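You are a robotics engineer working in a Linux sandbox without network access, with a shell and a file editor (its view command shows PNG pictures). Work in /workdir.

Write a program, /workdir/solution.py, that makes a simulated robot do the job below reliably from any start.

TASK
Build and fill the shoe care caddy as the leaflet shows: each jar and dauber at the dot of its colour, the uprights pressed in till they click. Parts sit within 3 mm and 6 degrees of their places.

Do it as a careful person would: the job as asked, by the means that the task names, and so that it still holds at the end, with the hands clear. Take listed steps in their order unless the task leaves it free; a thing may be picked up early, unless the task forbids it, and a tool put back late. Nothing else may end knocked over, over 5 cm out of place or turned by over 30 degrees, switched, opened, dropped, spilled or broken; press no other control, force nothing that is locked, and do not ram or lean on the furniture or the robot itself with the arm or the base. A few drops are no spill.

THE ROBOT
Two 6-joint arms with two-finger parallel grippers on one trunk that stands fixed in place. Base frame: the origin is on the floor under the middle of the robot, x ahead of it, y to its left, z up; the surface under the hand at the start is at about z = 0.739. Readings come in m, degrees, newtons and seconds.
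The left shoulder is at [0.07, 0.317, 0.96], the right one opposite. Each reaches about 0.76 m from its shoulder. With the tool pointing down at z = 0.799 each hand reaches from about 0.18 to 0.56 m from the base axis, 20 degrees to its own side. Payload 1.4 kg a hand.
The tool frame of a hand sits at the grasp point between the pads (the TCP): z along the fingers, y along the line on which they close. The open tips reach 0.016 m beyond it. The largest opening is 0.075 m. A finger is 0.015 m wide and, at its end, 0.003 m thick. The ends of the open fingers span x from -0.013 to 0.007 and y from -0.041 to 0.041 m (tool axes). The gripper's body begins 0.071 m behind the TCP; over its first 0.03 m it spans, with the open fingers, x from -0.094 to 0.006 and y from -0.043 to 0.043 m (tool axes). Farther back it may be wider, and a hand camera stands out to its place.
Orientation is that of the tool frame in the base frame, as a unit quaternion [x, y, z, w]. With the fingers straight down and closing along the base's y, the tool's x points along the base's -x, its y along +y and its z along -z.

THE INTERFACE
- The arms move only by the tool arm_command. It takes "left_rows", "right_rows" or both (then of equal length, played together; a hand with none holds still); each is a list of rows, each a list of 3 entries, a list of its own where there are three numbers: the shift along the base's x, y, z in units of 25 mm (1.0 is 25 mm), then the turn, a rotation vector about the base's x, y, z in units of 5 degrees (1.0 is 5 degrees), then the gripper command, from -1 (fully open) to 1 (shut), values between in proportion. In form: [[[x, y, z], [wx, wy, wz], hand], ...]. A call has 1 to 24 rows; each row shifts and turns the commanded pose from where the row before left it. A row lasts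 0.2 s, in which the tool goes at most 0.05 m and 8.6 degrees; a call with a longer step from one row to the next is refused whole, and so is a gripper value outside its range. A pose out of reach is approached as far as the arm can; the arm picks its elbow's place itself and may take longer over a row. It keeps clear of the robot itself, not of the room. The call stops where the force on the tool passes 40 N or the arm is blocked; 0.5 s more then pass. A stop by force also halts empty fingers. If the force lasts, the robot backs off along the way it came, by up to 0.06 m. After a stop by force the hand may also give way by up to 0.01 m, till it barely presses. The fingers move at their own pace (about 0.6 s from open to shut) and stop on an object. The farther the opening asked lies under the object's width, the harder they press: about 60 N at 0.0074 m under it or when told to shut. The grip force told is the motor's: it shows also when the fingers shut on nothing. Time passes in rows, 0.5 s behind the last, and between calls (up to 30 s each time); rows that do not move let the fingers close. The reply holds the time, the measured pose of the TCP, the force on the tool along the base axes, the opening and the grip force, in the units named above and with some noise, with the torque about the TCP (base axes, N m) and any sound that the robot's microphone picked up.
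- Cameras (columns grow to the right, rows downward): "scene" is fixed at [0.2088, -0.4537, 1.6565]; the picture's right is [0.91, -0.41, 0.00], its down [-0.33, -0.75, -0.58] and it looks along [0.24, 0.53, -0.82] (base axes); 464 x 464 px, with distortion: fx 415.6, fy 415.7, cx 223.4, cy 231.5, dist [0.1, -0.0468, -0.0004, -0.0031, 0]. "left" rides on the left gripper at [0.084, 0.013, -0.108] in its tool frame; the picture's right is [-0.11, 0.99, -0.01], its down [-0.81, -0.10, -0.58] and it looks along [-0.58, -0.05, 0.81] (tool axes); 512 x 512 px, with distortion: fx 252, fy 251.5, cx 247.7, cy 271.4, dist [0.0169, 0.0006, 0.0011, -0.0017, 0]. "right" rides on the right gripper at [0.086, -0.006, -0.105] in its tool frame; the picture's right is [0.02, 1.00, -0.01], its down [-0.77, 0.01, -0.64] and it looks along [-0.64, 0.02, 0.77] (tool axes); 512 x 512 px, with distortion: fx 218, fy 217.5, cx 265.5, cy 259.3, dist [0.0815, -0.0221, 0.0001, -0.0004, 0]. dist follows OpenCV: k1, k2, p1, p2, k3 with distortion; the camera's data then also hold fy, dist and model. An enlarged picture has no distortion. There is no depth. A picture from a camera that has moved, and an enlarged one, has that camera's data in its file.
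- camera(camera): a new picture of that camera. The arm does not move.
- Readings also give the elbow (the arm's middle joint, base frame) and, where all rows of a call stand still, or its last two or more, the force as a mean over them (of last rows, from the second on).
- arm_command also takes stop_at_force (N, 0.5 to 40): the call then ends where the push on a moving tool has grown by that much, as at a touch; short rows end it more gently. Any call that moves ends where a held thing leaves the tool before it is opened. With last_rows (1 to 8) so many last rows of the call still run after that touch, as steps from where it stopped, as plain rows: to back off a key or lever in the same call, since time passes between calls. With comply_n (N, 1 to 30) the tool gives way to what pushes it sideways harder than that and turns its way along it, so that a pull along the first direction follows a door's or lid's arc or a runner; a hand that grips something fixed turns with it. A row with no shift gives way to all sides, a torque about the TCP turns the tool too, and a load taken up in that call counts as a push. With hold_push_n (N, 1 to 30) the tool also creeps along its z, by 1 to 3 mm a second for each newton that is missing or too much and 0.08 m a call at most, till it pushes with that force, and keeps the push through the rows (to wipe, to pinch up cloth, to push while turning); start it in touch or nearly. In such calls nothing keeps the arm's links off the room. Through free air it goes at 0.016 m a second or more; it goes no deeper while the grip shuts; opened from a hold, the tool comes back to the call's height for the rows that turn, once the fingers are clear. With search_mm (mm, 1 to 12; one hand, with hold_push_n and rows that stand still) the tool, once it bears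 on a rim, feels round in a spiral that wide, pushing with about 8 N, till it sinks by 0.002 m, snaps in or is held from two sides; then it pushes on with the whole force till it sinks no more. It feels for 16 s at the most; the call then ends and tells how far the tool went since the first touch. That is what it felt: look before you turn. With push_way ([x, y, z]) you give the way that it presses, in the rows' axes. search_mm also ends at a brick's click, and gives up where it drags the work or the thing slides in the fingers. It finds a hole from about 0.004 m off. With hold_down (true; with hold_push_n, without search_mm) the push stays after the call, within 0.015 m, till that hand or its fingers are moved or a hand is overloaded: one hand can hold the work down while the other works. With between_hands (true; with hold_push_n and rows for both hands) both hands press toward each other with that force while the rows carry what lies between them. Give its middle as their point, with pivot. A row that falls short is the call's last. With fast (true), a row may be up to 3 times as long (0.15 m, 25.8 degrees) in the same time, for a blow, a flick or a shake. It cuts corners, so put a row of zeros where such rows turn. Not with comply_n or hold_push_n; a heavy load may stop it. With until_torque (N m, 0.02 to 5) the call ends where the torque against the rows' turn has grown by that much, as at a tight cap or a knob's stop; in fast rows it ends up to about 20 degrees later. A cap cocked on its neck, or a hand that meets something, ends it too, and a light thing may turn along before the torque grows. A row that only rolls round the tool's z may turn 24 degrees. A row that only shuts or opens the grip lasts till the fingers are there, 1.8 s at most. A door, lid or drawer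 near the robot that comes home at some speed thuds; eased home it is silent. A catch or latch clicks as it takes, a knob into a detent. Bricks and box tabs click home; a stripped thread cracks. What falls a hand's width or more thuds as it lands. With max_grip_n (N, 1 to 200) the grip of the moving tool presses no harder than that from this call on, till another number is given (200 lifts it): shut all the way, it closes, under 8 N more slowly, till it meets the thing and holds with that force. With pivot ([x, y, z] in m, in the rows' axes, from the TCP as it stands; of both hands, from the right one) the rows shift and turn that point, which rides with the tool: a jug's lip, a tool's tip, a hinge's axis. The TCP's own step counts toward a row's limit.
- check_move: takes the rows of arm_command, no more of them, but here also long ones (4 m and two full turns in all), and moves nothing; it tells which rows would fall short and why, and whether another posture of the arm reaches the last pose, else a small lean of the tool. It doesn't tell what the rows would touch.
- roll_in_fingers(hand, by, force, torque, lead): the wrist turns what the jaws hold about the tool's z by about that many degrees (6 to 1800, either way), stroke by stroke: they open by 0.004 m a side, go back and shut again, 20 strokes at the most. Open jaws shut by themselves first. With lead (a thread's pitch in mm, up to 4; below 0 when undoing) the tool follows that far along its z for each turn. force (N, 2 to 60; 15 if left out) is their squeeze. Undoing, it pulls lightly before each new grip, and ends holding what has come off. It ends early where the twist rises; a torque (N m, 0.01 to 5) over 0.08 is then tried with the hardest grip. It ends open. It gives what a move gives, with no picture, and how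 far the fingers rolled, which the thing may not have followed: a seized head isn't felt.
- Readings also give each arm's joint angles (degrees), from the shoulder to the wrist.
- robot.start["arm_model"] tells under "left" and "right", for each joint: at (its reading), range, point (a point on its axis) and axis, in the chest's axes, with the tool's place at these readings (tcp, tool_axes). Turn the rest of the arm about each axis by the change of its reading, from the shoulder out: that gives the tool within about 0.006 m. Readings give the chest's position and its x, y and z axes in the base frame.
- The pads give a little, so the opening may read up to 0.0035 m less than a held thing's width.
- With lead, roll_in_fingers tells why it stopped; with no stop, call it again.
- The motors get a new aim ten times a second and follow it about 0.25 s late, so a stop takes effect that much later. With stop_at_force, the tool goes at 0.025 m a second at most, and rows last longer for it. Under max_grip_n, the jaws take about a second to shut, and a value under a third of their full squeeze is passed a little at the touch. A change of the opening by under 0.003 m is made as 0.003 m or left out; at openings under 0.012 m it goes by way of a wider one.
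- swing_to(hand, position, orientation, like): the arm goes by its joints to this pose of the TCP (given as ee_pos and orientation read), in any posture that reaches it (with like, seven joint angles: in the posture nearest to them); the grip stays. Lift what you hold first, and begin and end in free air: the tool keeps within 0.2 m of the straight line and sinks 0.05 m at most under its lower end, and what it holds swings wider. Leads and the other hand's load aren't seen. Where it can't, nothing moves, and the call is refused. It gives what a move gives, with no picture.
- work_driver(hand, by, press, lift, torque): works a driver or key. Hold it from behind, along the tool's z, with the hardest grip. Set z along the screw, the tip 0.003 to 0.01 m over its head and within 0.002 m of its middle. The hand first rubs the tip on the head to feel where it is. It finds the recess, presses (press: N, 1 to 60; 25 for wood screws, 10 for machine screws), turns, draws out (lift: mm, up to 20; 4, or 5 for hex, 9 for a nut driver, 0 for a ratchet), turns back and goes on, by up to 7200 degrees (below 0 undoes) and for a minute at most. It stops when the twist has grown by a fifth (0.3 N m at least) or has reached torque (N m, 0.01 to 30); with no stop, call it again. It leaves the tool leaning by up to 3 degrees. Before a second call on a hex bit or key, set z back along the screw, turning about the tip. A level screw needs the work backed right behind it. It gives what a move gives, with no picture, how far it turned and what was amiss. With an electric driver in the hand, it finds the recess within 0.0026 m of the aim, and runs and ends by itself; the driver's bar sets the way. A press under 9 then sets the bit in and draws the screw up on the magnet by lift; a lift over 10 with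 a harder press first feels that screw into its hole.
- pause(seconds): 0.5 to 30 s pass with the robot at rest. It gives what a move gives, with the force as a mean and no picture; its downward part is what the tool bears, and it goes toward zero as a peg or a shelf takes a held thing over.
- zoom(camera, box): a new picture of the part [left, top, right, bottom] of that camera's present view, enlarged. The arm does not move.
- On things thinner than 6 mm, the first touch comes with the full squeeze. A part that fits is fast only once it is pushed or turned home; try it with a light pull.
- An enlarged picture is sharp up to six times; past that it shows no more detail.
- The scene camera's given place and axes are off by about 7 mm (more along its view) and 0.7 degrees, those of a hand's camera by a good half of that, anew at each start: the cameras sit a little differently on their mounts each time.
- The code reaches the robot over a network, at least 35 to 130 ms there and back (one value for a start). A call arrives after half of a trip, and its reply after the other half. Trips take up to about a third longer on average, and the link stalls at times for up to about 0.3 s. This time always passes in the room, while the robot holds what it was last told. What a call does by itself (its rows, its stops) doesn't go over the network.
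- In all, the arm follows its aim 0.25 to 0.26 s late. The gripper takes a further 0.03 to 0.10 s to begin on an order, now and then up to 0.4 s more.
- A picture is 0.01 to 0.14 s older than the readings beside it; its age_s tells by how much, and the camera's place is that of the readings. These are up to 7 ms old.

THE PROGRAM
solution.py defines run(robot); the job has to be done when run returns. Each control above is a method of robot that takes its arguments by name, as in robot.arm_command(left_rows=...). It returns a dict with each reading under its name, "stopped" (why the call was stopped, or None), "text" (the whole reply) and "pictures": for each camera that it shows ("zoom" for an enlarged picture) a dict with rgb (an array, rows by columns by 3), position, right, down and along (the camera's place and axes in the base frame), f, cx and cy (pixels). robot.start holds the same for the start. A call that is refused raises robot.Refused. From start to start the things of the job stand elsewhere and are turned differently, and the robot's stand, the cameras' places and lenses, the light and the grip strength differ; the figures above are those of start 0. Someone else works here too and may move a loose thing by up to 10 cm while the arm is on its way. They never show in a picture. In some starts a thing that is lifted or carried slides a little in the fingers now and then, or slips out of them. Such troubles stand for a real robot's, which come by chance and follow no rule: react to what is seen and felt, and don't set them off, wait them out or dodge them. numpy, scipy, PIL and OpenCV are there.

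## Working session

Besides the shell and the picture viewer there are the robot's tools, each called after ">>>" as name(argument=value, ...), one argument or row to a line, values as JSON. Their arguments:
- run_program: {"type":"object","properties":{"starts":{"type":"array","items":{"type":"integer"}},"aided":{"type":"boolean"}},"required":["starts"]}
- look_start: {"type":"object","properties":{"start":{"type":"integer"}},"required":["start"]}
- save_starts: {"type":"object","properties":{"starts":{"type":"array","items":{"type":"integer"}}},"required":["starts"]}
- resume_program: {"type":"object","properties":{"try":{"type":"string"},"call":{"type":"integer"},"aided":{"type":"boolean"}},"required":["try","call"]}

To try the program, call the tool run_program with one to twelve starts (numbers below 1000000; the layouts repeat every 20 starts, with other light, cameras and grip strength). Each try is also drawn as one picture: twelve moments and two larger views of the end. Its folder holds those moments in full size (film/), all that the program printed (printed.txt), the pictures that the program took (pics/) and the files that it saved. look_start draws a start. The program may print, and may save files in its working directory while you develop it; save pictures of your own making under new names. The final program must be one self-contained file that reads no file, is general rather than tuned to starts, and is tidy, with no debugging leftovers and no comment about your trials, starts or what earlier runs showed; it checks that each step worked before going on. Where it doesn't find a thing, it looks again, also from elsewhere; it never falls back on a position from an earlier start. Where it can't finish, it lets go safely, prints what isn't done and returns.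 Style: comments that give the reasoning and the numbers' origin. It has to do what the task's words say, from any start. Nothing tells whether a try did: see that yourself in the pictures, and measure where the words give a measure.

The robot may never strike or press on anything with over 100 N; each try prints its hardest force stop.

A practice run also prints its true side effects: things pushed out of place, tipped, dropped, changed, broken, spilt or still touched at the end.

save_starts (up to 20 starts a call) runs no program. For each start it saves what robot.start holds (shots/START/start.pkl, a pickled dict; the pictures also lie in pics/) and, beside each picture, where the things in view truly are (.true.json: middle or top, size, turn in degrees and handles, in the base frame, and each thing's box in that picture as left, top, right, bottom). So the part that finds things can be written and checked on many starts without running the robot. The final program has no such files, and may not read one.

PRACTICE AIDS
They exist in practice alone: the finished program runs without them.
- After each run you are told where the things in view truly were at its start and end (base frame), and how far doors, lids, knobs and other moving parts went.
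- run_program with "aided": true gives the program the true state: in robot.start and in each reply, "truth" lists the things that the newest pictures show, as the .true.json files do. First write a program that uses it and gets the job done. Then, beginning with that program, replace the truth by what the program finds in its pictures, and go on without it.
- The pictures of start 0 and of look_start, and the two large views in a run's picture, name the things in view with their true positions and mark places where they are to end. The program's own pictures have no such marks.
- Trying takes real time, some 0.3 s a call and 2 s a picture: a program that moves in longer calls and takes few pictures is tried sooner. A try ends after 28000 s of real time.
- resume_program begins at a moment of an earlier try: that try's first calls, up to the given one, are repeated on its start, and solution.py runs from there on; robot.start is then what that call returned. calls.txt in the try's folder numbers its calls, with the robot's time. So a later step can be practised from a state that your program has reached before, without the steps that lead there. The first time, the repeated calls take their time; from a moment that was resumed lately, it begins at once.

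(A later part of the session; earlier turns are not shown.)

>>> run_program(
  starts=[63,64,85,68,70,71,72,73,74,75],
  aided=true,
)

```text
start 63: the program ran to its end; ended at 1643 s after 1202 calls; force stops 0; side effects: none; picture: runs/041_start63/film.png
truly, at the start (base frame, m): caddy box middle [0.417, -0.036, 0.755], turned -97.0 degrees; long divider middle [0.507, -0.284, 0.756], turned -93.0 degrees; short divider middle [0.431, -0.274, 0.756], turned 177.0 degrees; short divider middle [0.469, -0.276, 0.756], turned 177.0 degrees; shine brush middle [0.53, -0.473, 0.759], turned -5.0 degrees; handle bar middle [0.659, -0.019, 0.745], turned 126.0 degrees; black cream jar middle [0.382, 0.341, 0.759], turned 37.0 degrees; black cream dauber middle [0.419, 0.237, 0.789], turned 57.0 degrees; brown cream jar middle [0.561, 0.359, 0.759], turned 168.0 degrees; brown cream dauber middle [0.374, 0.208, 0.789], turned -3.0 degrees; red cream jar middle [0.801, 0.28, 0.759], turned 137.0 degrees; red cream dauber middle [0.464, 0.265, 0.789], turned 14.0 degrees; peg middle [0.628, -0.297, 0.749], turned -90.0 degrees; peg middle [0.628, -0.348, 0.749], turned -90.0 degrees; upright middle [0.489, 0.207, 0.814], turned 32.0 degrees; upright middle [0.416, 0.161, 0.814], turned 32.0 degrees
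truly, at the end (base frame, m): caddy box middle [0.416, -0.035, 0.755], turned -97.0 degrees; long divider middle [0.408, -0.034, 0.758], turned -97.0 degrees; short divider middle [0.385, 0.002, 0.758], turned -97.0 degrees; short divider middle [0.376, -0.062, 0.758], turned -97.0 degrees; shine brush middle [0.44, -0.038, 0.767], turned 82.0 degrees; handle bar middle [0.409, -0.034, 0.863], turned 83.0 degrees; black cream jar middle [0.385, 0.035, 0.767], turned -30.0 degrees; black cream dauber middle [0.49, 0.021, 0.792], turned -26.0 degrees; brown cream jar middle [0.377, -0.029, 0.767], turned 26.0 degrees; brown cream dauber middle [0.481, -0.044, 0.792], turned 124.0 degrees; red cream jar middle [0.369, -0.094, 0.767], turned 96.0 degrees; red cream dauber middle [0.472, -0.108, 0.792], turned 53.0 degrees; peg middle [0.417, 0.081, 0.875], turned -96.0 degrees; peg middle [0.389, -0.148, 0.875], turned -99.0 degrees; upright middle [0.424, 0.081, 0.817], turned 82.0 degrees; upright middle [0.394, -0.149, 0.817], turned -97.0 degrees

start 64: the program ran to its end; ended at 2506 s after 1556 calls; force stops 0; side effects: none; picture: runs/041_start64/film.png
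truly, at the start (base frame, m): caddy box middle [0.462, -0.029, 0.754], turned 89.0 degrees; long divider middle [0.469, -0.313, 0.755], turned -90.0 degrees; short divider middle [0.384, -0.313, 0.755], turned -180.0 degrees; short divider middle [0.426, -0.313, 0.755], turned 179.0 degrees; shine brush middle [0.525, -0.475, 0.759], turned 171.0 degrees; handle bar middle [0.699, 0.125, 0.744], turned 88.0 degrees; black cream jar middle [0.413, 0.395, 0.759], turned 107.0 degrees; black cream dauber middle [0.486, 0.175, 0.793], turned -103.0 degrees; brown cream jar middle [0.628, 0.36, 0.759], turned 34.0 degrees; brown cream dauber middle [0.493, 0.292, 0.793], turned 17.0 degrees; red cream jar middle [0.724, 0.326, 0.759], turned -93.0 degrees; red cream dauber middle [0.49, 0.233, 0.793], turned -170.0 degrees; peg middle [0.641, -0.196, 0.747], turned -91.0 degrees; peg middle [0.64, -0.246, 0.747], turned -91.0 degrees; upright middle [0.562, 0.277, 0.82], turned 86.0 degrees; upright middle [0.556, 0.181, 0.82], turned 86.0 degrees
truly, at the end (base frame, m): caddy box middle [0.406, -0.034, 0.754], turned 30.0 degrees; long divider middle [0.409, -0.041, 0.758], turned 30.0 degrees; short divider middle [0.394, -0.087, 0.758], turned 31.0 degrees; short divider middle [0.456, -0.05, 0.758], turned 30.0 degrees; shine brush middle [0.393, -0.01, 0.768], turned -150.0 degrees; handle bar middle [0.409, -0.041, 0.875], turned 30.0 degrees; black cream jar middle [0.366, -0.108, 0.768], turned -13.0 degrees; black cream dauber middle [0.307, -0.007, 0.796], turned -134.0 degrees; brown cream jar middle [0.428, -0.072, 0.768], turned 4.0 degrees; brown cream dauber middle [0.369, 0.029, 0.796], turned -28.0 degrees; red cream jar middle [0.49, -0.036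, 0.768], turned 160.0 degrees; red cream dauber middle [0.432, 0.065, 0.796], turned 24.0 degrees; peg middle [0.525, 0.017, 0.888], turned 24.0 degrees; peg middle [0.301, -0.11, 0.888], turned 29.0 degrees; upright middle [0.522, 0.023, 0.824], turned 30.0 degrees; upright middle [0.298, -0.105, 0.824], turned 30.0 degrees

start 85: the program ran to its end; ended at 1511 s after 1068 calls; force stops 0; side effects: none; picture: runs/041_start85/film.png
truly, at the start (base frame, m): caddy box middle [0.354, 0.017, 0.755], turned 103.0 degrees; long divider middle [0.508, -0.224, 0.756], turned -100.0 degrees; short divider middle [0.432, -0.212, 0.756], turned 170.0 degrees; short divider middle [0.47, -0.218, 0.756], turned 170.0 degrees; shine brush middle [0.603, -0.363, 0.76], turned 25.0 degrees; handle bar middle [0.613, -0.035, 0.746], turned -106.0 degrees; black cream jar middle [0.576, 0.35, 0.76], turned -151.0 degrees; black cream dauber middle [0.457, 0.274, 0.79], turned -90.0 degrees; brown cream jar middle [0.44, 0.462, 0.76], turned 17.0 degrees; brown cream dauber middle [0.444, 0.325, 0.79], turned -109.0 degrees; red cream jar middle [0.248, 0.389, 0.76], turned 67.0 degrees; red cream dauber middle [0.431, 0.376, 0.79], turned -40.0 degrees; peg middle [0.698, -0.161, 0.75], turned -103.0 degrees; peg middle [0.687, -0.21, 0.75], turned -103.0 degrees; upright middle [0.494, 0.382, 0.814], turned 104.0 degrees; upright middle [0.515, 0.298, 0.814], turned 104.0 degrees
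truly, at the end (base frame, m): caddy box middle [0.372, 0.004, 0.755], turned 35.0 degrees; long divider middle [0.376, -0.003, 0.759], turned -145.0 degrees; short divider middle [0.366, -0.044, 0.759], turned 35.0 degrees; short divider middle [0.419, -0.008, 0.759], turned 35.0 degrees; shine brush middle [0.358, 0.023, 0.767], turned 36.0 degrees; handle bar middle [0.376, -0.003, 0.863], turned -145.0 degrees; black cream jar middle [0.341, -0.066, 0.767], turned 109.0 degrees; black cream dauber middle [0.282, 0.02, 0.793], turned 50.0 degrees; brown cream jar middle [0.394, -0.029, 0.767], turned -157.0 degrees; brown cream dauber middle [0.334, 0.057, 0.793], turned 16.0 degrees; red cream jar middle [0.447, 0.009, 0.767], turned 26.0 degrees; red cream dauber middle [0.388, 0.094, 0.793], turned -96.0 degrees; peg middle [0.285, -0.074, 0.875], turned 35.0 degrees; peg middle [0.474, 0.059, 0.875], turned 35.0 degrees; upright middle [0.471, 0.064, 0.818], turned 36.0 degrees; upright middle [0.282, -0.069, 0.818], turned 35.0 degrees

start 68: the program ran to its end; ended at 1853 s after 1319 calls; force stops 0; side effects: none; picture: runs/041_start68/film.png
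truly, at the start (base frame, m): caddy box middle [0.484, 0.103, 0.751], turned -89.0 degrees; long divider middle [0.519, -0.183, 0.752], turned -63.0 degrees; short divider middle [0.447, -0.219, 0.752], turned -153.0 degrees; short divider middle [0.483, -0.201, 0.752], turned -153.0 degrees; shine brush middle [0.617, -0.339, 0.756], turned 4.0 degrees; handle bar middle [0.631, 0.229, 0.741], turned -99.0 degrees; black cream jar middle [0.571, 0.481, 0.756], turned -18.0 degrees; black cream dauber middle [0.31, 0.265, 0.787], turned 59.0 degrees; brown cream jar middle [0.334, 0.491, 0.756], turned 153.0 degrees; brown cream dauber middle [0.295, 0.318, 0.787], turned -42.0 degrees; red cream jar middle [0.454, 0.402, 0.756], turned -43.0 degrees; red cream dauber middle [0.28, 0.371, 0.787], turned 17.0 degrees; peg middle [0.667, -0.111, 0.745], turned -69.0 degrees; peg middle [0.687, -0.161, 0.745], turned -69.0 degrees; upright middle [0.345, 0.379, 0.813], turned 106.0 degrees; upright middle [0.37, 0.292, 0.813], turned 106.0 degrees
truly, at the end (base frame, m): caddy box middle [0.343, 0.065, 0.751], turned 26.0 degrees; long divider middle [0.346, 0.057, 0.755], turned 26.0 degrees; short divider middle [0.328, 0.016, 0.755], turned 27.0 degrees; short divider middle [0.389, 0.046, 0.755], turned 26.0 degrees; shine brush middle [0.331, 0.087, 0.764], turned 27.0 degrees; handle bar middle [0.346, 0.058, 0.864], turned -154.0 degrees; black cream jar middle [0.3, -0.002, 0.764], turned -68.0 degrees; black cream dauber middle [0.251, 0.096, 0.79], turned -154.0 degrees; brown cream jar middle [0.361, 0.028, 0.764], turned 165.0 degrees; brown cream dauber middle [0.313, 0.125, 0.79], turned 89.0 degrees; red cream jar middle [0.423, 0.058, 0.764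], turned 13.0 degrees; red cream dauber middle [0.372, 0.155, 0.79], turned -48.0 degrees; peg middle [0.458, 0.106, 0.877], turned 25.0 degrees; peg middle [0.241, -0.002, 0.877], turned 27.0 degrees; upright middle [0.455, 0.111, 0.816], turned 26.0 degrees; upright middle [0.237, 0.004, 0.816], turned 26.0 degrees

start 70: the program ran to its end; ended at 1852 s after 1359 calls; force stops 0; side effects: none; picture: runs/041_start70/film.png
truly, at the start (base frame, m): caddy box middle [0.427, 0.061, 0.756], turned 86.0 degrees; long divider middle [0.416, -0.226, 0.757], turned -79.0 degrees; short divider middle [0.332, -0.242, 0.757], turned -169.0 degrees; short divider middle [0.374, -0.234, 0.757], turned -169.0 degrees; shine brush middle [0.414, -0.382, 0.76], turned -5.0 degrees; handle bar middle [0.606, 0.124, 0.745], turned -83.0 degrees; black cream jar middle [0.612, 0.366, 0.76], turned 39.0 degrees; black cream dauber middle [0.385, 0.376, 0.794], turned -18.0 degrees; brown cream jar middle [0.317, 0.336, 0.76], turned 179.0 degrees; brown cream dauber middle [0.378, 0.259, 0.794], turned 134.0 degrees; red cream jar middle [0.724, 0.429, 0.76], turned 39.0 degrees; red cream dauber middle [0.382, 0.318, 0.794], turned -47.0 degrees; peg middle [0.569, -0.167, 0.749], turned -113.0 degrees; peg middle [0.55, -0.213, 0.749], turned -113.0 degrees; upright middle [0.453, 0.361, 0.821], turned 87.0 degrees; upright middle [0.448, 0.266, 0.821], turned 87.0 degrees
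truly, at the end (base frame, m): caddy box middle [0.351, 0.012, 0.756], turned 31.0 degrees; long divider middle [0.355, 0.005, 0.76], turned -149.0 degrees; short divider middle [0.341, -0.04, 0.76], turned 31.0 degrees; short divider middle [0.402, -0.003, 0.76], turned 31.0 degrees; shine brush middle [0.337, 0.034, 0.769], turned 32.0 degrees; handle bar middle [0.356, 0.005, 0.876], turned 32.0 degrees; black cream jar middle [0.313, -0.062, 0.769], turned -49.0 degrees; black cream dauber middle [0.252, 0.037, 0.797], turned -76.0 degrees; brown cream jar middle [0.373, -0.027, 0.769], turned 61.0 degrees; brown cream dauber middle [0.313, 0.074, 0.797], turned -74.0 degrees; red cream jar middle [0.435, 0.012, 0.769], turned -79.0 degrees; red cream dauber middle [0.374, 0.11, 0.797], turned -91.0 degrees; peg middle [0.249, -0.068, 0.889], turned 32.0 degrees; peg middle [0.469, 0.066, 0.889], turned 31.0 degrees; upright middle [0.246, -0.062, 0.825], turned 31.0 degrees; upright middle [0.465, 0.072, 0.825], turned 32.0 degrees

start 71: the program ran to its end; ended at 2072 s after 1315 calls; force stops 0; side effects: none; picture: runs/041_start71/film.png
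truly, at the start (base frame, m): caddy box middle [0.415, 0.005, 0.755], turned -122.0 degrees; long divider middle [0.525, -0.354, 0.756], turned -113.0 degrees; short divider middle [0.456, -0.314, 0.756], turned 157.0 degrees; short divider middle [0.492, -0.33, 0.756], turned 157.0 degrees; shine brush middle [0.318, -0.387, 0.759], turned -78.0 degrees; handle bar middle [0.661, 0.064, 0.745], turned -97.0 degrees; black cream jar middle [0.42, 0.396, 0.759], turned -175.0 degrees; black cream dauber middle [0.499, 0.309, 0.79], turned -74.0 degrees; brown cream jar middle [0.705, 0.373, 0.759], turned 134.0 degrees; brown cream dauber middle [0.503, 0.2, 0.79], turned 165.0 degrees; red cream jar middle [0.712, 0.248, 0.759], turned -95.0 degrees; red cream dauber middle [0.501, 0.254, 0.79], turned -13.0 degrees; peg middle [0.619, -0.27, 0.749], turned -72.0 degrees; peg middle [0.635, -0.321, 0.749], turned -72.0 degrees; upright middle [0.564, 0.302, 0.816], turned -90.0 degrees; upright middle [0.567, 0.212, 0.816], turned 92.0 degrees
truly, at the end (base frame, m): caddy box middle [0.415, 0.006, 0.755], turned -123.0 degrees; long divider middle [0.408, 0.009, 0.759], turned -123.0 degrees; short divider middle [0.401, 0.054, 0.759], turned -123.0 degrees; short divider middle [0.365, -0.003, 0.759], turned -123.0 degrees; shine brush middle [0.437, -0.008, 0.767], turned 57.0 degrees; handle bar middle [0.408, 0.01, 0.867], turned -123.0 degrees; black cream jar middle [0.416, 0.084, 0.767], turned -147.0 degrees; black cream dauber middle [0.508, 0.025, 0.793], turned 42.0 degrees; brown cream jar middle [0.38, 0.027, 0.767], turned 146.0 degrees; brown cream dauber middle [0.472, -0.031, 0.793], turned 118.0 degrees; red cream jar middle [0.344, -0.029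, 0.767], turned -172.0 degrees; red cream dauber middle [0.436, -0.088, 0.793], turned -32.0 degrees; peg middle [0.468, 0.115, 0.88], turned -121.0 degrees; peg middle [0.338, -0.089, 0.88], turned -122.0 degrees; upright middle [0.473, 0.111, 0.819], turned -123.0 degrees; upright middle [0.344, -0.091, 0.819], turned 57.0 degrees

start 72: the program ran to its end; ended at 3350 s after 2296 calls; force stops 0; side effects: none; picture: runs/041_start72/film.png
truly, at the start (base frame, m): caddy box middle [0.457, -0.274, 0.755], turned -134.0 degrees; long divider middle [0.259, -0.445, 0.756], turned -127.0 degrees; short divider middle [0.186, -0.4, 0.756], turned 143.0 degrees; short divider middle [0.22, -0.426, 0.756], turned 143.0 degrees; shine brush middle [0.197, -0.588, 0.76], turned -17.0 degrees; handle bar middle [0.256, -0.149, 0.745], turned 59.0 degrees; black cream jar middle [0.527, 0.206, 0.76], turned 47.0 degrees; black cream dauber middle [0.426, 0.167, 0.794], turned 1.0 degrees; brown cream jar middle [0.724, -0.167, 0.76], turned 73.0 degrees; brown cream dauber middle [0.397, 0.115, 0.794], turned 99.0 degrees; red cream jar middle [0.749, 0.071, 0.76], turned -175.0 degrees; red cream dauber middle [0.368, 0.063, 0.794], turned 132.0 degrees; peg middle [0.37, -0.471, 0.748], turned -119.0 degrees; peg middle [0.345, -0.515, 0.748], turned -119.0 degrees; upright middle [0.482, 0.123, 0.822], turned -121.0 degrees; upright middle [0.435, 0.039, 0.822], turned 61.0 degrees
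truly, at the end (base frame, m): caddy box middle [0.461, -0.274, 0.755], turned -134.0 degrees; long divider middle [0.455, -0.268, 0.76], turned -134.0 degrees; short divider middle [0.358, -0.165, 0.751], turned 168.0 degrees; short divider middle [0.458, -0.221, 0.76], turned -135.0 degrees; shine brush middle [0.197, -0.588, 0.76], turned -17.0 degrees; handle bar middle [0.256, -0.149, 0.745], turned 59.0 degrees; black cream jar middle [0.527, 0.206, 0.76], turned 47.0 degrees; black cream dauber middle [0.426, 0.167, 0.794], turned 1.0 degrees; brown cream jar middle [0.724, -0.167, 0.76], turned 73.0 degrees; brown cream dauber middle [0.397, 0.115, 0.794], turned 99.0 degrees; red cream jar middle [0.749, 0.071, 0.76], turned -175.0 degrees; red cream dauber middle [0.368, 0.063, 0.794], turned 132.0 degrees; peg middle [0.37, -0.471, 0.748], turned -119.0 degrees; peg middle [0.345, -0.515, 0.748], turned -119.0 degrees; upright middle [0.482, 0.123, 0.822], turned -121.0 degrees; upright middle [0.435, 0.039, 0.822], turned 61.0 degrees

start 73: the program ran to its end; ended at 1595 s after 1098 calls; force stops 0; side effects: none; picture: runs/041_start73/film.png
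truly, at the start (base frame, m): caddy box middle [0.465, -0.01, 0.75], turned -142.0 degrees; long divider middle [0.541, -0.221, 0.751], turned -94.0 degrees; short divider middle [0.466, -0.216, 0.751], turned 176.0 degrees; short divider middle [0.504, -0.219, 0.751], turned 176.0 degrees; shine brush middle [0.389, -0.342, 0.754], turned -140.0 degrees; handle bar middle [0.685, 0.062, 0.741], turned 100.0 degrees; black cream jar middle [0.471, 0.414, 0.754], turned 107.0 degrees; black cream dauber middle [0.504, 0.19, 0.784], turned -98.0 degrees; brown cream jar middle [0.29, 0.316, 0.754], turned -19.0 degrees; brown cream dauber middle [0.486, 0.238, 0.784], turned -97.0 degrees; red cream jar middle [0.647, 0.252, 0.754], turned -79.0 degrees; red cream dauber middle [0.467, 0.286, 0.784], turned -133.0 degrees; peg middle [0.637, -0.226, 0.745], turned -130.0 degrees; peg middle [0.604, -0.265, 0.745], turned -130.0 degrees; upright middle [0.527, 0.299, 0.808], turned 111.0 degrees; upright middle [0.557, 0.22, 0.808], turned 111.0 degrees
truly, at the end (base frame, m): caddy box middle [0.325, 0.046, 0.75], turned -72.0 degrees; long divider middle [0.318, 0.044, 0.754], turned 108.0 degrees; short divider middle [0.283, 0.065, 0.754], turned -71.0 degrees; short divider middle [0.302, 0.005, 0.754], turned -71.0 degrees; shine brush middle [0.349, 0.053, 0.762], turned -72.0 degrees; handle bar middle [0.318, 0.044, 0.856], turned 109.0 degrees; black cream jar middle [0.267, 0.093, 0.762], turned 7.0 degrees; black cream dauber middle [0.365, 0.125, 0.787], turned -108.0 degrees; brown cream jar middle [0.288, 0.034, 0.762], turned -1.0 degrees; brown cream dauber middle [0.385, 0.066, 0.787], turned -108.0 degrees; red cream jar middle [0.308, -0.027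, 0.762], turned -151.0 degrees; red cream dauber middle [0.405, 0.006, 0.787], turned -159.0 degrees; peg middle [0.277, 0.149, 0.868], turned -70.0 degrees; peg middle [0.348, -0.066, 0.868], turned -69.0 degrees; upright middle [0.353, -0.064, 0.811], turned 109.0 degrees; upright middle [0.282, 0.151, 0.811], turned 108.0 degrees

start 74: the program ran to its end; ended at 2268 s after 1450 calls; force stops 0; side effects: none; picture: runs/041_start74/film.png
truly, at the start (base frame, m): caddy box middle [0.513, -0.052, 0.753], turned -107.0 degrees; long divider middle [0.492, -0.324, 0.754], turned -93.0 degrees; short divider middle [0.413, -0.33, 0.754], turned 177.0 degrees; short divider middle [0.453, -0.331, 0.754], turned 177.0 degrees; shine brush middle [0.521, -0.492, 0.758], turned 1.0 degrees; handle bar middle [0.65, -0.059, 0.743], turned -99.0 degrees; black cream jar middle [0.416, 0.352, 0.758], turned -168.0 degrees; black cream dauber middle [0.421, 0.19, 0.789], turned -112.0 degrees; brown cream jar middle [0.698, 0.314, 0.758], turned -107.0 degrees; brown cream dauber middle [0.471, 0.286, 0.789], turned -28.0 degrees; red cream jar middle [0.549, 0.352, 0.758], turned 140.0 degrees; red cream dauber middle [0.446, 0.238, 0.789], turned -110.0 degrees; peg middle [0.606, -0.288, 0.748], turned -120.0 degrees; peg middle [0.579, -0.334, 0.748], turned -120.0 degrees; upright middle [0.523, 0.247, 0.814], turned 62.0 degrees; upright middle [0.482, 0.168, 0.814], turned 62.0 degrees
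truly, at the end (base frame, m): caddy box middle [0.37, -0.004, 0.753], turned 12.0 degrees; long divider middle [0.372, -0.012, 0.757], turned 12.0 degrees; short divider middle [0.345, -0.047, 0.757], turned 12.0 degrees; short divider middle [0.41, -0.034, 0.757], turned 11.0 degrees; shine brush middle [0.364, 0.02, 0.765], turned 12.0 degrees; handle bar middle [0.372, -0.012, 0.865], turned -168.0 degrees; black cream jar middle [0.312, -0.056, 0.766], turned 68.0 degrees; black cream dauber middle [0.291, 0.048, 0.792], turned 50.0 degrees; brown cream jar middle [0.378, -0.044, 0.766], turned -141.0 degrees; brown cream dauber middle [0.356, 0.061, 0.792], turned -69.0 degrees; red cream jar middle [0.444, -0.03, 0.766], turned 62.0 degrees; red cream dauber middle [0.422, 0.075, 0.792], turned 71.0 degrees; peg middle [0.256, -0.042, 0.877], turned 12.0 degrees; peg middle [0.49, 0.006, 0.877], turned 10.0 degrees; upright middle [0.255, -0.036, 0.817], turned 12.0 degrees; upright middle [0.488, 0.012, 0.817], turned 12.0 degrees

start 75: the program ran to its end; ended at 1533 s after 1125 calls; force stops 0; side effects: none; picture: runs/041_start75/film.png
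truly, at the start (base frame, m): caddy box middle [0.305, -0.015, 0.749], turned 75.0 degrees; long divider middle [0.425, -0.281, 0.75], turned -90.0 degrees; short divider middle [0.344, -0.281, 0.75], turned 180.0 degrees; short divider middle [0.384, -0.281, 0.75], turned 180.0 degrees; shine brush middle [0.652, -0.437, 0.754], turned -6.0 degrees; handle bar middle [0.577, -0.087, 0.739], turned -129.0 degrees; black cream jar middle [0.375, 0.354, 0.754], turned -54.0 degrees; black cream dauber middle [0.45, 0.26, 0.786], turned 16.0 degrees; brown cream jar middle [0.653, 0.25, 0.754], turned 174.0 degrees; brown cream dauber middle [0.433, 0.207, 0.786], turned -17.0 degrees; red cream jar middle [0.745, 0.349, 0.754], turned -111.0 degrees; red cream dauber middle [0.467, 0.313, 0.786], turned -61.0 degrees; peg middle [0.573, -0.264, 0.743], turned -73.0 degrees; peg middle [0.586, -0.308, 0.743], turned -73.0 degrees; upright middle [0.527, 0.283, 0.812], turned 72.0 degrees; upright middle [0.499, 0.196, 0.812], turned 72.0 degrees
truly, at the end (base frame, m): caddy box middle [0.363, 0.013, 0.749], turned 31.0 degrees; long divider middle [0.368, 0.006, 0.753], turned -149.0 degrees; short divider middle [0.353, -0.037, 0.753], turned 31.0 degrees; short divider middle [0.412, -0.001, 0.753], turned 31.0 degrees; shine brush middle [0.349, 0.035, 0.762], turned 32.0 degrees; handle bar middle [0.368, 0.006, 0.864], turned -148.0 degrees; black cream jar middle [0.326, -0.059, 0.762], turned -53.0 degrees; black cream dauber middle [0.269, 0.036, 0.789], turned -133.0 degrees; brown cream jar middle [0.384, -0.023, 0.762], turned -169.0 degrees; brown cream dauber middle [0.327, 0.071, 0.789], turned 148.0 degrees; red cream jar middle [0.444, 0.013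, 0.762], turned -80.0 degrees; red cream dauber middle [0.385, 0.107, 0.789], turned -106.0 degrees; peg middle [0.266, -0.064, 0.877], turned 31.0 degrees; peg middle [0.475, 0.065, 0.877], turned 28.0 degrees; upright middle [0.263, -0.058, 0.815], turned 32.0 degrees; upright middle [0.472, 0.07, 0.815], turned 32.0 degrees
```

```bash
cd /workdir; N=1300 tools/L 041
```

```text
041_start63 ...............{BOX 341 11.3 [9.1 9.2]} |192di R1.0 (SEATED 0.86 [ 0.4 1.8 0.1 3.2 0.1 -0.1]) |492ja Linf .|980ba L4.6 |1125pe R2.4 (SEATED 0.97 [ 0.9 0.5 -1.5 -0.6 -2.6 -0.]) (SEATED 0.71 [ 1.1.1.5 0.6 -0.2 -0.1]) {The caddy is built and filled.}
lo0.7 br0.4 ba0.7 sh0.9 up1.7 pe2.1 sh1.1 up0.9 pe2.1 ja0.8 da1.4 ja1.2 da1.2 ja0.6 da1.2
041_start64 ..........(lodi66) (lodi60) (lodi59) .....{BOX 310 19.6 [9.3 9.3]} ..|453br R1.8 {!! 474 row 9 (right hand): the held thing left the tool; the com} {right arm was stopped: row 9 (right hand): the held thing left t} .|662ja L4.9 |1072ba Linf .|1085ba Linf .|1099ba Linf .|1116ba Linf .|1134ba L9.6 .|1148ba L11.6 (ba37) {bar is not where it was left.} (ba23) .|1205ba L9.1 {HANDOVER [inf inf]} {!! 1248 heard: pop, pop} {Trouble: something holds the left hand back.} |1272ba L6.8via .|1288ba R2.4 {Trouble: there is no clear way for the right arm.} {Trouble: there is no clear way for the right arm.} |1341ba R0.7 {!! 1373 heard: pop} |1398pe R2.9 (SEATED 0.96 [ 0.9 0.3 -2.1 -0.1 -2.3 -0.]) |1467pe R3.2 {The caddy is built and filled.}
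lo1.3 br1.3 ba1.5 sh0.8 up1.2 pe2.7 sh1.2 up0.6 pe1.5!t34,y-6 ja0.8 da0.3 ja0.6 da0.7 ja0.8 da0.3
041_start68 ...............{BOX 384 17.1 [9.1 9.2]} .|522ja L3.7 {brown jar hangs up short of its seat.} |676ja L5.2via .|1102ba L4.4 .|1239pe R3.4 {!! 1279 heard: pop} {The caddy is built and filled.}
lo1.0 br1.3 ba0.6 sh1.1 up0.7 pe1.4 sh0.9 up1.0 pe1.6 ja0.5 da1.3 ja0.5 da1.4 ja1.1 da2.3
041_start70 ...............{BOX 214 17.5 [8.9 9.]} ..|519ja L2.1 (SEATED 0.87 [-2.2 1.8 0.5 -0.2 -0.2 -0.]) {black jar does not sit in its place.} |673ja L4.7 |1096ba L4.9 .|1274pe R2.1 (SEATED 0.88 [-0.6 -1.5 0.5 -0.2 -0.1 -0.]) {The caddy is built and filled.}
lo0.5 br0.7 ba0.8 sh0.5 up1.0 pe1.3 sh0.5 up1.2 pe1.7 ja1.1 da0.6 ja1.7 da1.0 ja0.6 da1.6
041_start71 ..........(lodi65) (lodi68) (lodi61) .(shdi62) (shdi68) (shdi65) ..(lodi71) .{BOX 782 9.3 [8.6 8.7]} |225di Linf {HANDOVER [inf inf]} {noway long divider to its place.} (lodi69) .|997ba Linf (LAST LOOK 0.51 [-12.3.4 -0.3 -0.1 0.-0.8]) {bar is not where it was.} .(ba36) (ba76) |1047ba R9.1 .|1123pe R4.0 {!! 1181 heard: pop} {!! 1199 heard: pop} (SEATED 0.91 [ 0.4 -0.1 -2.0.3 -1.2 0.]) |1232pe R2.8 {The caddy is built and filled.}
lo1.4 br1.4 ba0.5 sh1.3 up1.2 pe0.7 sh1.3 up1.5 pe2.2 ja1.4 da0.9 ja1.5 da0.9 ja1.1 da1.5
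041_start72 ...............{BOX 164 15.7 [13.9 14.]} |367di R7.6via .|393di R1.1 {short divider hangs up short of its seat.} .|628di R3.6 {short divider hangs up short of its seat.} |829di R5.9via .|844di R2.5 {short divider hangs up short of its seat.} |1131di R4.5 {short divider hangs up short of its seat.} |1361di R6.4 {short divider hangs up short of its seat.} |1554di R6.8via .|1568di R2.9 {short divider hangs up short of its seat.} |1837di R5.2 {short divider hangs up short of its seat.} |2069di R7.3 {short divider hangs up short of its seat.} {Not done: short divider, brush, black jar, brown jar, red jar, b}
lo1.0 sh1.5
041_start73 ...............{BOX 655 12.9 [6.9 7.]} .|401br R2.2 (SEATED 0.73 [-0.5 -1.7 0.9 1.3 0.-0.8]) |841ba Linf .|913pe R3.5 {Trouble: something holds the right hand back.} |1017pe R3.3 (SEATED 0.84 [-0.3 -2.5 0.2 0.-0.5 -0.9]) {The caddy is built and filled.}
lo0.6 br2.0 ba0.7 sh1.1 up1.0 pe0.7 sh0.7 up0.2 pe1.1 ja2.2 da1.3 ja0.5 da0.8 ja1.0 da0.6
041_start74 ...............{BOX 551 19.8 [11.1 11.2]} ..|566ja L5.6 .|632ja Linf .|656ja Linf {HANDOVER [inf inf]} .|686ja Linf .|711ja Linf .|856da L0.8 {jaws closed to 0 mm, which is not the brown dauber.} .|966da L0.9 {red dauber is not where it was.} .|1230ba R8.3 .|1373pe R2.2 {The caddy is built and filled.}
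lo0.6 br0.9 ba1.0 sh0.4 up0.7 pe1.2 sh1.1 up1.3 pe1.0 ja2.1 da0.6 ja0.8 da0.8 ja0.8 da1.0
041_start75 ...............{BOX 311 15.4 [8.9 9.1]} .|510ja L5.7 .|1042pe R2.5 {The caddy is built and filled.}
lo0.8 br1.2 ba1.1 sh0.3 up1.4 pe1.2 sh0.8 up0.9 pe1.8 ja1.0 da1.0 ja0.6 da1.3 ja0.9 da1.3
041_start85 ...............{BOX 865 15.1 [10.1 10.1]} .|464ja L4.0 |877ba R4.0 |931pe R4.9 |989pe R4.0 {The caddy is built and filled.}
lo0.9 br0.6 ba0.8 sh0.5 up0.9 pe1.1 sh1.4 up0.8 pe1.5 ja0.9 da0.7 ja0.9 da1.0 ja0.6 da0.8
```

```bash
cd /workdir; cat src/75_seat.py; tools/L 041_start72 393 480 | cut -c1-100
```

```text
# ------------------------------------------------------------------------------------------------
# Seating. The fits leave half a millimetre, less than the arms can be trusted for, so both cameras
# measure the part against the box at every step.
# ------------------------------------------------------------------------------------------------
# Jaws centre and square what they hold; it is free only to shift and turn between the pads.
CREEP_SPREAD = spread((1.5, 0.3, 1.5), (0.3, 2, 0.3))      # from one look to the next
GRIP_SPREAD = spread((2.5, 1.2, 2.5), (1, 3, 1))           # as it was taken
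SLIP_SPREAD = spread((7, 1.2, 7), (1, 12, 1))              # when it has slid in the fingers
BOX_SPREAD = spread((2, 2, 0.01), (0.001, 0.001, 1))
SEATED_SPREAD = spread(0.8, 0.7)
LOADED_CAMERA_SPREAD = spread(2, 0.5)
PUSHES = (10, 16, 22, 28, 33)       # N; a push fit takes up to about 25, and the robot stops a call at 40
CLEAR_OF_TENON = 40 * MM            # an opening; a finger that rubs tilts an upright out of its catch


class Watch:
    """A picture from each hand, with the box and the given parts in it fitted to both."""

    def __init__(self, room, points, parts):
        self.room = room
        self.views = {arm: arm.look_at(points, 0.035) for arm in room.arms}
        self.cameras = {arm: Link(view.pose, LOADED_CAMERA_SPREAD) for arm, view in self.views.items()}
        for widening, tries in ((1, 1), (4, 12)):
            self.box = Link(room.box.pose, widening * BOX_SPREAD)
            self.chains = {room.box: [self.box]} | {part: self.seated_chain(part) for part in parts}
            if best_of(tries, self.box, self.links(), lambda: self.fit(3 * MM, *self.chains), 0.7) > 0.5:
                return
        raise Trouble("the box is not where it was")

    def seated_chain(self, part, widening=1):
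        return [self.box, Link(inverse(self.room.box.pose) @ seat_of(self.room, part), widening * SEATED_SPREAD)]

    def links(self):
        return [*self.cameras.values(), *(chain[-1] for chain in self.chains.values())]

    def fit(self, tolerance, *judged):
        """Fits all things together, and returns the match of those to be judged."""
        hiding = {self.room.stand, *self.room.things(), *(arm.held for arm in self.views if arm.held)}
        sights = {thing: [Sight(view, thing.shape, self.cameras[arm], chain, hiding - {thing})
                          for arm, view in self.views.items()] for thing, chain in self.chains.items()}
        fit(sum(sights.values(), []), tolerance)
        # Each camera tells what the other one cannot, so the far one counts as much as the near one.
        sights = [sight for thing in judged for sight in sights[thing]]
        return np.average([match([sight]) for sight in sights],
                          weights=[np.clip(len(sight.points), 1, 60) ** 2 for sight in sights])

    def add(self, part, chain, tries, enough):
        """Fits one more part, which hangs on this chain of links. Returns its match."""
        self.chains[part] = chain
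        best_of(tries, chain[-1], self.links(), lambda: self.fit(2 * MM, part), enough)
        part.pose = chain[0].pose @ chain[1].pose
        return self.fit(0.8 * MM, part)

    def add_held(self, arm, sigmas, enough=0.9):
        """Fits the part in a hand, allowing it ever more freedom till it matches well enough."""
        part, to_camera = arm.held, inverse(self.views[arm].pose) @ arm.tool
        results = []
        for sigma in sigmas:
            grip = Link(to_camera @ part.in_hand, sigma, to_camera @ shift(PAD * MM * UP))
            tries = 40 if sigma is SLIP_SPREAD else 8
            # More freedom always matches a little better, so it has to earn its place.
            results.append((self.add(part, [self.cameras[arm], grip], tries, enough) - 0.04 * len(results), grip))
            if results[-1][0] > enough - 0.05:
                break
        grip = max(results, key=lambda result: result[0])[1]
        edges = self.add(part, [self.cameras[arm], grip], 1, enough)
        if edges < 0.35:
            raise Trouble(f"the {part.name} does not sit in the hand as it did")
        part.in_hand = inverse(to_camera) @ grip.pose
        return edges

    def note_poses(self):
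        for thing, chain in self.chains.items():
            thing.pose = functools.reduce(np.matmul, [link.pose for link in chain])


def seat_of(room, part):
    """The part's seat, turned to whichever of the poses that look alike is nearest to the part's."""
    seat = room.box.pose @ part.goal
    turn, count = heading(inverse(seat) @ part.pose), len(part.kind.turns)
    if count <= 2:
        turn = np.rint(turn * count / (2 * np.pi)) * 2 * np.pi / count
    return seat @ spin(Z, turn)


def is_in_place(room, part, share):
    """Whether a part is within this share of the 3 mm and 6 degrees that the task allows.

    Height is what the cameras measure worst, and a part that was felt to bear has no error in it.
    """
    middle = shift(part.shape.middle)
    miss = difference(seat_of(room, part) @ middle, part.pose @ middle)
    return length(miss[:3] * (1, 1, 0.6)) < share * 3 * MM and length(miss[3:]) < share * 6 * DEG


def leading_end(part):
    return part.shape.corners[part.shape.corners[:, Z] < 0.5 * MM]


def seat_for_grip(room, arm):
    """The seat of the held part, turned as suits the way it is held."""
    choice = room.arms.index(arm), 0
    stop = seat_stop(room, arm.held, present_grip(arm), room.box.pose, [])
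    return stop.pose_for(choice)


def carry_to_seat(room, arm):
    """Brings the part over its seat, and posts the other hand to watch."""
    part, grip, seat = arm.held, inverse(arm.held.in_hand), seat_for_grip(room, arm)
    # What has to be watched is how a part enters its guides, or, if it has none, how it comes to rest.
    poses = seat @ shift(np.outer((part.kind.entry * part.kind.guided, 0, part.kind.entry + HOVER), UP))
    postures = arm.joints_for(np.array([*poses @ grip, seat @ grip @ BACKED_OFF]))
    points = part.kind.balls[::3, :3]
    if part.kind.guided:
        points = np.vstack([points, np.resize(leading_end(part), (len(part.kind.balls) // 2, 3))])
    room.park(arm.other)
    room.travel(arm, postures[2])
    go_and_view(room, arm.other, apply(poses[0], points + 2 * MM * UP),
                eyes=[(arm.frames(postures[0])[-1] @ arm.mount)[:3, 3]],
                other=arm.balls(postures, arm.width))
    arm.settle(poses[2] @ grip, 2 * MM)


def wiggle(arm, frame, radius):
    """Three circles about the frame's z axis; they find an opening, and break the friction in it."""
    angles = np.linspace(0, 6 * np.pi, 23)
    steps = spin(Z, angles)[:, :3, X] * radius * np.abs(np.sin(angles / 6))[:, None] ** 0.5
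    arm.play(shift(steps @ frame[:3, :3].T) @ arm.aim)


def press_till_click(arm, free_lead, wanted, hardest=PUSHES[-1]):
    """Presses the upright in the jaws down till so many catches hold. Returns the last push."""
    start, push = arm.tool, 0
    for force in PUSHES:
        if arm.catches.holding < wanted and force <= hardest:
            joints, push = arm.joints_for(shift((arm.tool - start)[Z, 3] * UP) @ start), force
            arm.play([arm.pressing(joints, -each * UP) for each in (force - 3, force)])
    # Rocking frees an upright that is canted, but it would lever out one that has clicked before.
    if arm.catches.holding < wanted and arm.held:
        wiggle(arm, np.eye(4), 3 * MM)
    # Ease off in stages, or the wrist swings back.
    arm.play([advance(arm.stated_tool, free_lead + share * (arm.lead - free_lead)) for share in (0.7, 0.4, 0.1)])
    arm.play([advance(arm.stated_tool, free_lead)])
    return push


def press_home(room, upright, wanted):
    """Takes a seated upright by its tenon and presses it a little harder than it needed at first.

    Returns whether the hand got away from it without levering it out again.
    """
    but = [upright]
    cost, leg = slide_leg(room, upright, holds_at(room, upright, upright.pose, but), upright.pose, upright.pose, but)
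    if np.isinf(cost):
        raise Trouble("there is no way to press an upright again")
    close_in(room, upright, leg)
    free_lead = leg.arm.lead
    grasp(leg.arm, upright, leg.grip)
    leg.arm.held = None
    press_till_click(leg.arm, free_lead, wanted, upright.click_force + 6)
    holding = room.catches.holding
    let_go(leg.arm, CLEAR_OF_TENON)
    check_seated(room, upright)
    return room.catches.holding >= holding


class Fitting:
    """A held part on its way into its seat. Heights count from the seat, along the way in."""

    def __init__(self, room, arm):
        self.room, self.arm, self.part = room, arm, arm.held
        self.entry, self.play = self.part.kind.entry, self.part.kind.play
        self.free_lead = arm.lead
        self.expected = 0.98        # the match that the part should reach
        self.look(GRIP_SPREAD)

    def look(self, sigma=CREEP_SPREAD):
        room, arm, part = self.room, self.arm, self.part
        part.pose = arm.tool @ part.in_hand
        watch = Watch(room, part.corners, part.mates)
        # Shade lowers the match as the part goes in, but only slowly; a sudden drop is a slip.
        self.expected = max(watch.add_held(arm, [sigma, SLIP_SPREAD], self.expected - 0.08),
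                            self.expected - 0.03)
        watch.note_poses()
        # The mates have play in their own seats, and the part has to follow their tops.
        leans = [place(mate.pose - seat_of(room, mate), mate.shape.size * UP) for mate in part.mates]
        seat = shift(np.mean(leans or [0 * UP], 0)) @ seat_of(room, part)
        # The seat is counted from the part as it was seen, so that the arm's remaining error drops out.
        self.seat = arm.tool @ part.in_hand @ inverse(part.pose) @ seat

    def offsets(self):
        """Of the part's leading end from where it belongs: as last seen, plus what the arm did since."""
        end = leading_end(self.part)
        return apply(inverse(self.seat) @ self.arm.tool @ self.part.in_hand, end) - end

    @property
    def height(self):
        return self.offsets()[:, Z].mean()

    @property
    def aside(self):
        return length(self.offsets()[:, :2]).max()

    def tool_for(self, height):
        return self.seat @ shift(height * UP) @ inverse(self.part.in_hand)

    def push(self):
        """The lead that contact has built up, in the seat's axes; 10 mm are 3 to 7 N."""
        return (self.arm.lead - self.free_lead)[:3] @ self.seat[:3, :3]

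    def relax(self):
        self.arm.play([advance(self.arm.stated_tool, self.free_lead)])

    def draw_out(self):
        """Straight back without turning, since the part may still be in its guides."""
        self.relax()
        way = self.seat[:3, Z] * max(self.entry + 6 * MM - self.height, 0)
        self.arm.glide(shift(way) @ self.arm.tool, 4 * MM)
        self.expected = 0.98
        self.look(GRIP_SPREAD)

    def line_up(self, height):
        """Brings the part square over its opening. Fine moves hunt, so a few are as good as many."""
        arm = self.arm
        if arm.room(arm.joints_for(np.array([self.tool_for(0), self.tool_for(height)]))).min() < 0:
            raise Trouble(f"the wrist cannot turn the {self.part.name} square as it sits in the hand")
        arm.settle(self.tool_for(height + 3 * MM), 1.2 * MM)
        self.look()
        for _ in range(3):
            if self.aside > self.play:
                arm.settle(self.tool_for(height), 0.6 * MM)
                self.look()
        self.free_lead = arm.lead
        if self.aside > self.play + 3 * MM:
            raise arm.mishap(f"the {self.part.name} does not line up with its seat")

    def push_in(self, bottom):
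        """Goes in by steps. False if the part hangs up before it is down to the given height."""
        # A peg has no floor under it, so it is aimed at its place and not beyond.
        deepest, stalls = 0 if self.part.kind.name == "peg" else -2 * MM, 0
        lined_up = self.tool_for(0)
        for _ in range(25):
            before = self.height
            self.arm.glide(self.tool_for(max(self.height - 5 * MM, deepest)), 2.5 * MM)
            self.look()
            if self.height < 0.5 * MM or (self.height < bottom and self.push()[Z] < -4 * MM):
                return True
            if self.height > max(before - MM, bottom):
                wiggle(self.arm, self.seat, (3 + 1.5 * stalls) * MM)
                self.look()
            stalls = stalls + 1 if self.height > max(before - MM, bottom) else 0
            jammed = stalls > 2 or length(self.push()[:2]) > 10 * MM or self.push()[Z] < -20 * MM
            if jammed or length(difference(lined_up, self.tool_for(0))[3:]) > 10 * DEG:
                break
        return self.height < bottom

    def lower(self):
        """No walls guide a jar or the brush, so it is centred while it barely clears the floor."""
        for height, rounds in ((9 * MM, 1), (1.5 * MM, 4)):
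            for allowed in np.linspace(0.8, 1.6, rounds) * MM:
                for _ in range(6):
                    # Once it bears on something, more corrections would only drag the box along.
                    if length(self.push()) > 12 * MM:
                        height = self.height + 1.5 * MM
                        self.relax()
                    if self.aside > allowed or abs(self.height - height) > 1.5 * MM:
                        self.arm.correct(self.tool_for(height))
                self.look()
                if self.aside < allowed + 0.3 * MM and self.height < height + 2 * MM:
                    break
        return self.height < 7 * MM


def check_seated(room, part, share=0.75):
    """Measures a part against the box. A quarter of the task's tolerance is kept for the error of that."""
    watch = Watch(room, part.corners, part.mates)
    edges = watch.add(part, [watch.box, Link(part.local, 2 * SEATED_SPREAD)], 6, 0.85)
    watch.note_poses()
    print("SEATED", round(edges, 2), (twist(inverse(seat_of(room, part)) @ part.pose) / spread(1, 1)).round(1))
    return edges > 0.35 and is_in_place(room, part, share)


def seat_part(room, arm):
    """Puts the held part in, lets go, and looks whether it sits right."""
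    fitting, part, wanted = Fitting(room, arm), arm.held, room.catches.holding + 1
    # An upright's catch holds it about 1.5 mm up until it is pressed.
    bottom = {"upright": 3.5, "peg": 1.8}.get(part.kind.name, 2.5) * MM
    for _ in range(4):
        fitting.line_up(fitting.entry + 2.5 * MM)
        if fitting.push_in(bottom) if part.kind.guided else fitting.lower():
            break
        fitting.draw_out()
    else:
        raise arm.mishap(f"the {part.name} hangs up short of its seat")
    clicks = part.kind.name == "upright"
    if clicks:
        part.click_force = max(press_till_click(arm, fitting.free_lead, wanted), PUSHES[0])
    elif part.kind.guided:
        fitting.relax()
    silent = clicks and room.catches.holding < wanted
    part.tie_to(room.box)
    let_go(arm, CLEAR_OF_TENON * clicks)
    if not check_seated(room, part):
        raise Trouble(f"the {part.name} does not sit in its place")
    if silent:
        raise Trouble("the upright did not click")
    part.done = True


def is_still_seated(room, part):
    """Looks at a part with both hands, from up to three pairs of places."""
    points, eyes = apply(part.pose, part.kind.balls[:, :3]), []
    for _ in range(3):
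        for arm in room.arms:
            go_and_view(room, arm, points, [part], eyes[-2:])
            eyes.append((arm.tool @ arm.mount)[:3, 3])
        # Taking it out again has its risks too, so less is kept for the measuring error than at first.
        if check_seated(room, part, 0.9):
            return True
    return False
CHECKPOINT 393 short divider cpu 185
PLAN 1.1 right False
LAST LOOK 0.99 [ 1.1 -0.7 0.5 0.2 -0.1 -0.2]
GRASP 4.5 5.1
 413 off 1.0 -1.4 51.2 rot 0.4 0.5 0.0 push 0 0 0 m 81 72 87 87 87 84
 416 off -0.5 1.6 35.5 rot 0.3 0.0 -0.1 push 1 -1 0 m 81 70 89 79 87 85
 421 off 0.7 0.9 32.4 rot -0.0 -0.2 -0.1 push 0 -3 1 m 83 68 86 79 87 86
 428 off 1.0 -0.3 32.7 rot -0.2 -0.2 -0.2 push -3 -1 4 m 79 68 78 80 85 85
 431 off 0.2 0.1 33.3 rot -0.0 0.0 -0.1 push -3 -1 4 m 79 68 82 79 85 85
 434 off -3.4 2.2 32.6 rot 0.7 0.8 0.1 push 2 -2 -4 m 79 68 92 89 86 86
 437 off -3.8 1.0 31.1 rot 0.5 0.8 0.1 push 3 -1 -3 m 80 69 93 89 86 87
 440 off -3.6 1.0 31.0 rot 0.4 0.6 0.1 push 6 -2 -7 m 79 69 93 92 85 87
 443 off -2.7 1.8 30.6 rot 0.3 0.6 0.3 push 5 -3 -7 m 80 71 91 82 86 86
 446 off -2.9 1.6 30.8 rot 0.2 0.6 0.0 push 8 -5 -12 m 81 69 92 88 86 87
 449 off -2.7 1.5 30.7 rot 0.2 0.9 -0.1 push 8 -4 -12 m 81 69 92 85 86 87
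 452 off -2.9 1.3 30.8 rot 0.1 0.9 -0.2 push 10 -6 -17 m 82 69 92 88 86 86
 455 off -0.2 -0.3 15.9 rot 0.2 -0.7 0.2 push 7 -3 -3 m 84 83 90 95 86 87
 458 off -0.1 -0.4 15.3 rot -0.1 -0.3 -0.1 push 7 -4 -7 m 81 84 90 95 85 88
 461 off -0.1 -0.4 15.3 rot -0.3 -0.1 -0.2 push 7 -5 -7 m 84 83 92 94 85 88
 464 off -0.1 -0.3 15.2 rot -0.2 0.0 -0.1 push 7 -5 -11 m 83 82 92 95 85 88
 467 off 0.1 0.2 14.8 rot -0.1 0.3 -0.0 push 8 -5 -11 m 81 84 89 88 85 88
 470 off -0.6 0.1 15.0 rot 0.1 0.4 0.2 push 8 -5 -16 m 79 87 89 95 85 87
 473 off -0.5 0.5 14.6 rot 0.7 0.2 0.2 push 8 -5 -16 m 79 84 90 82 86 88
 477 off 0.3 -0.5 32.0 rot 0.7 0.3 -0.0 push 0 1 1 m 82 67 81 79 85 85
 480 off -0.5 0.2 35.8 rot 0.6 0.1 -0.0 push 1 0 -1 m 80 68 81 85 86 85
```

```bash
cd /workdir; tools/P 041_start72 1 1 w430 w560
```

```text
(no output)
```

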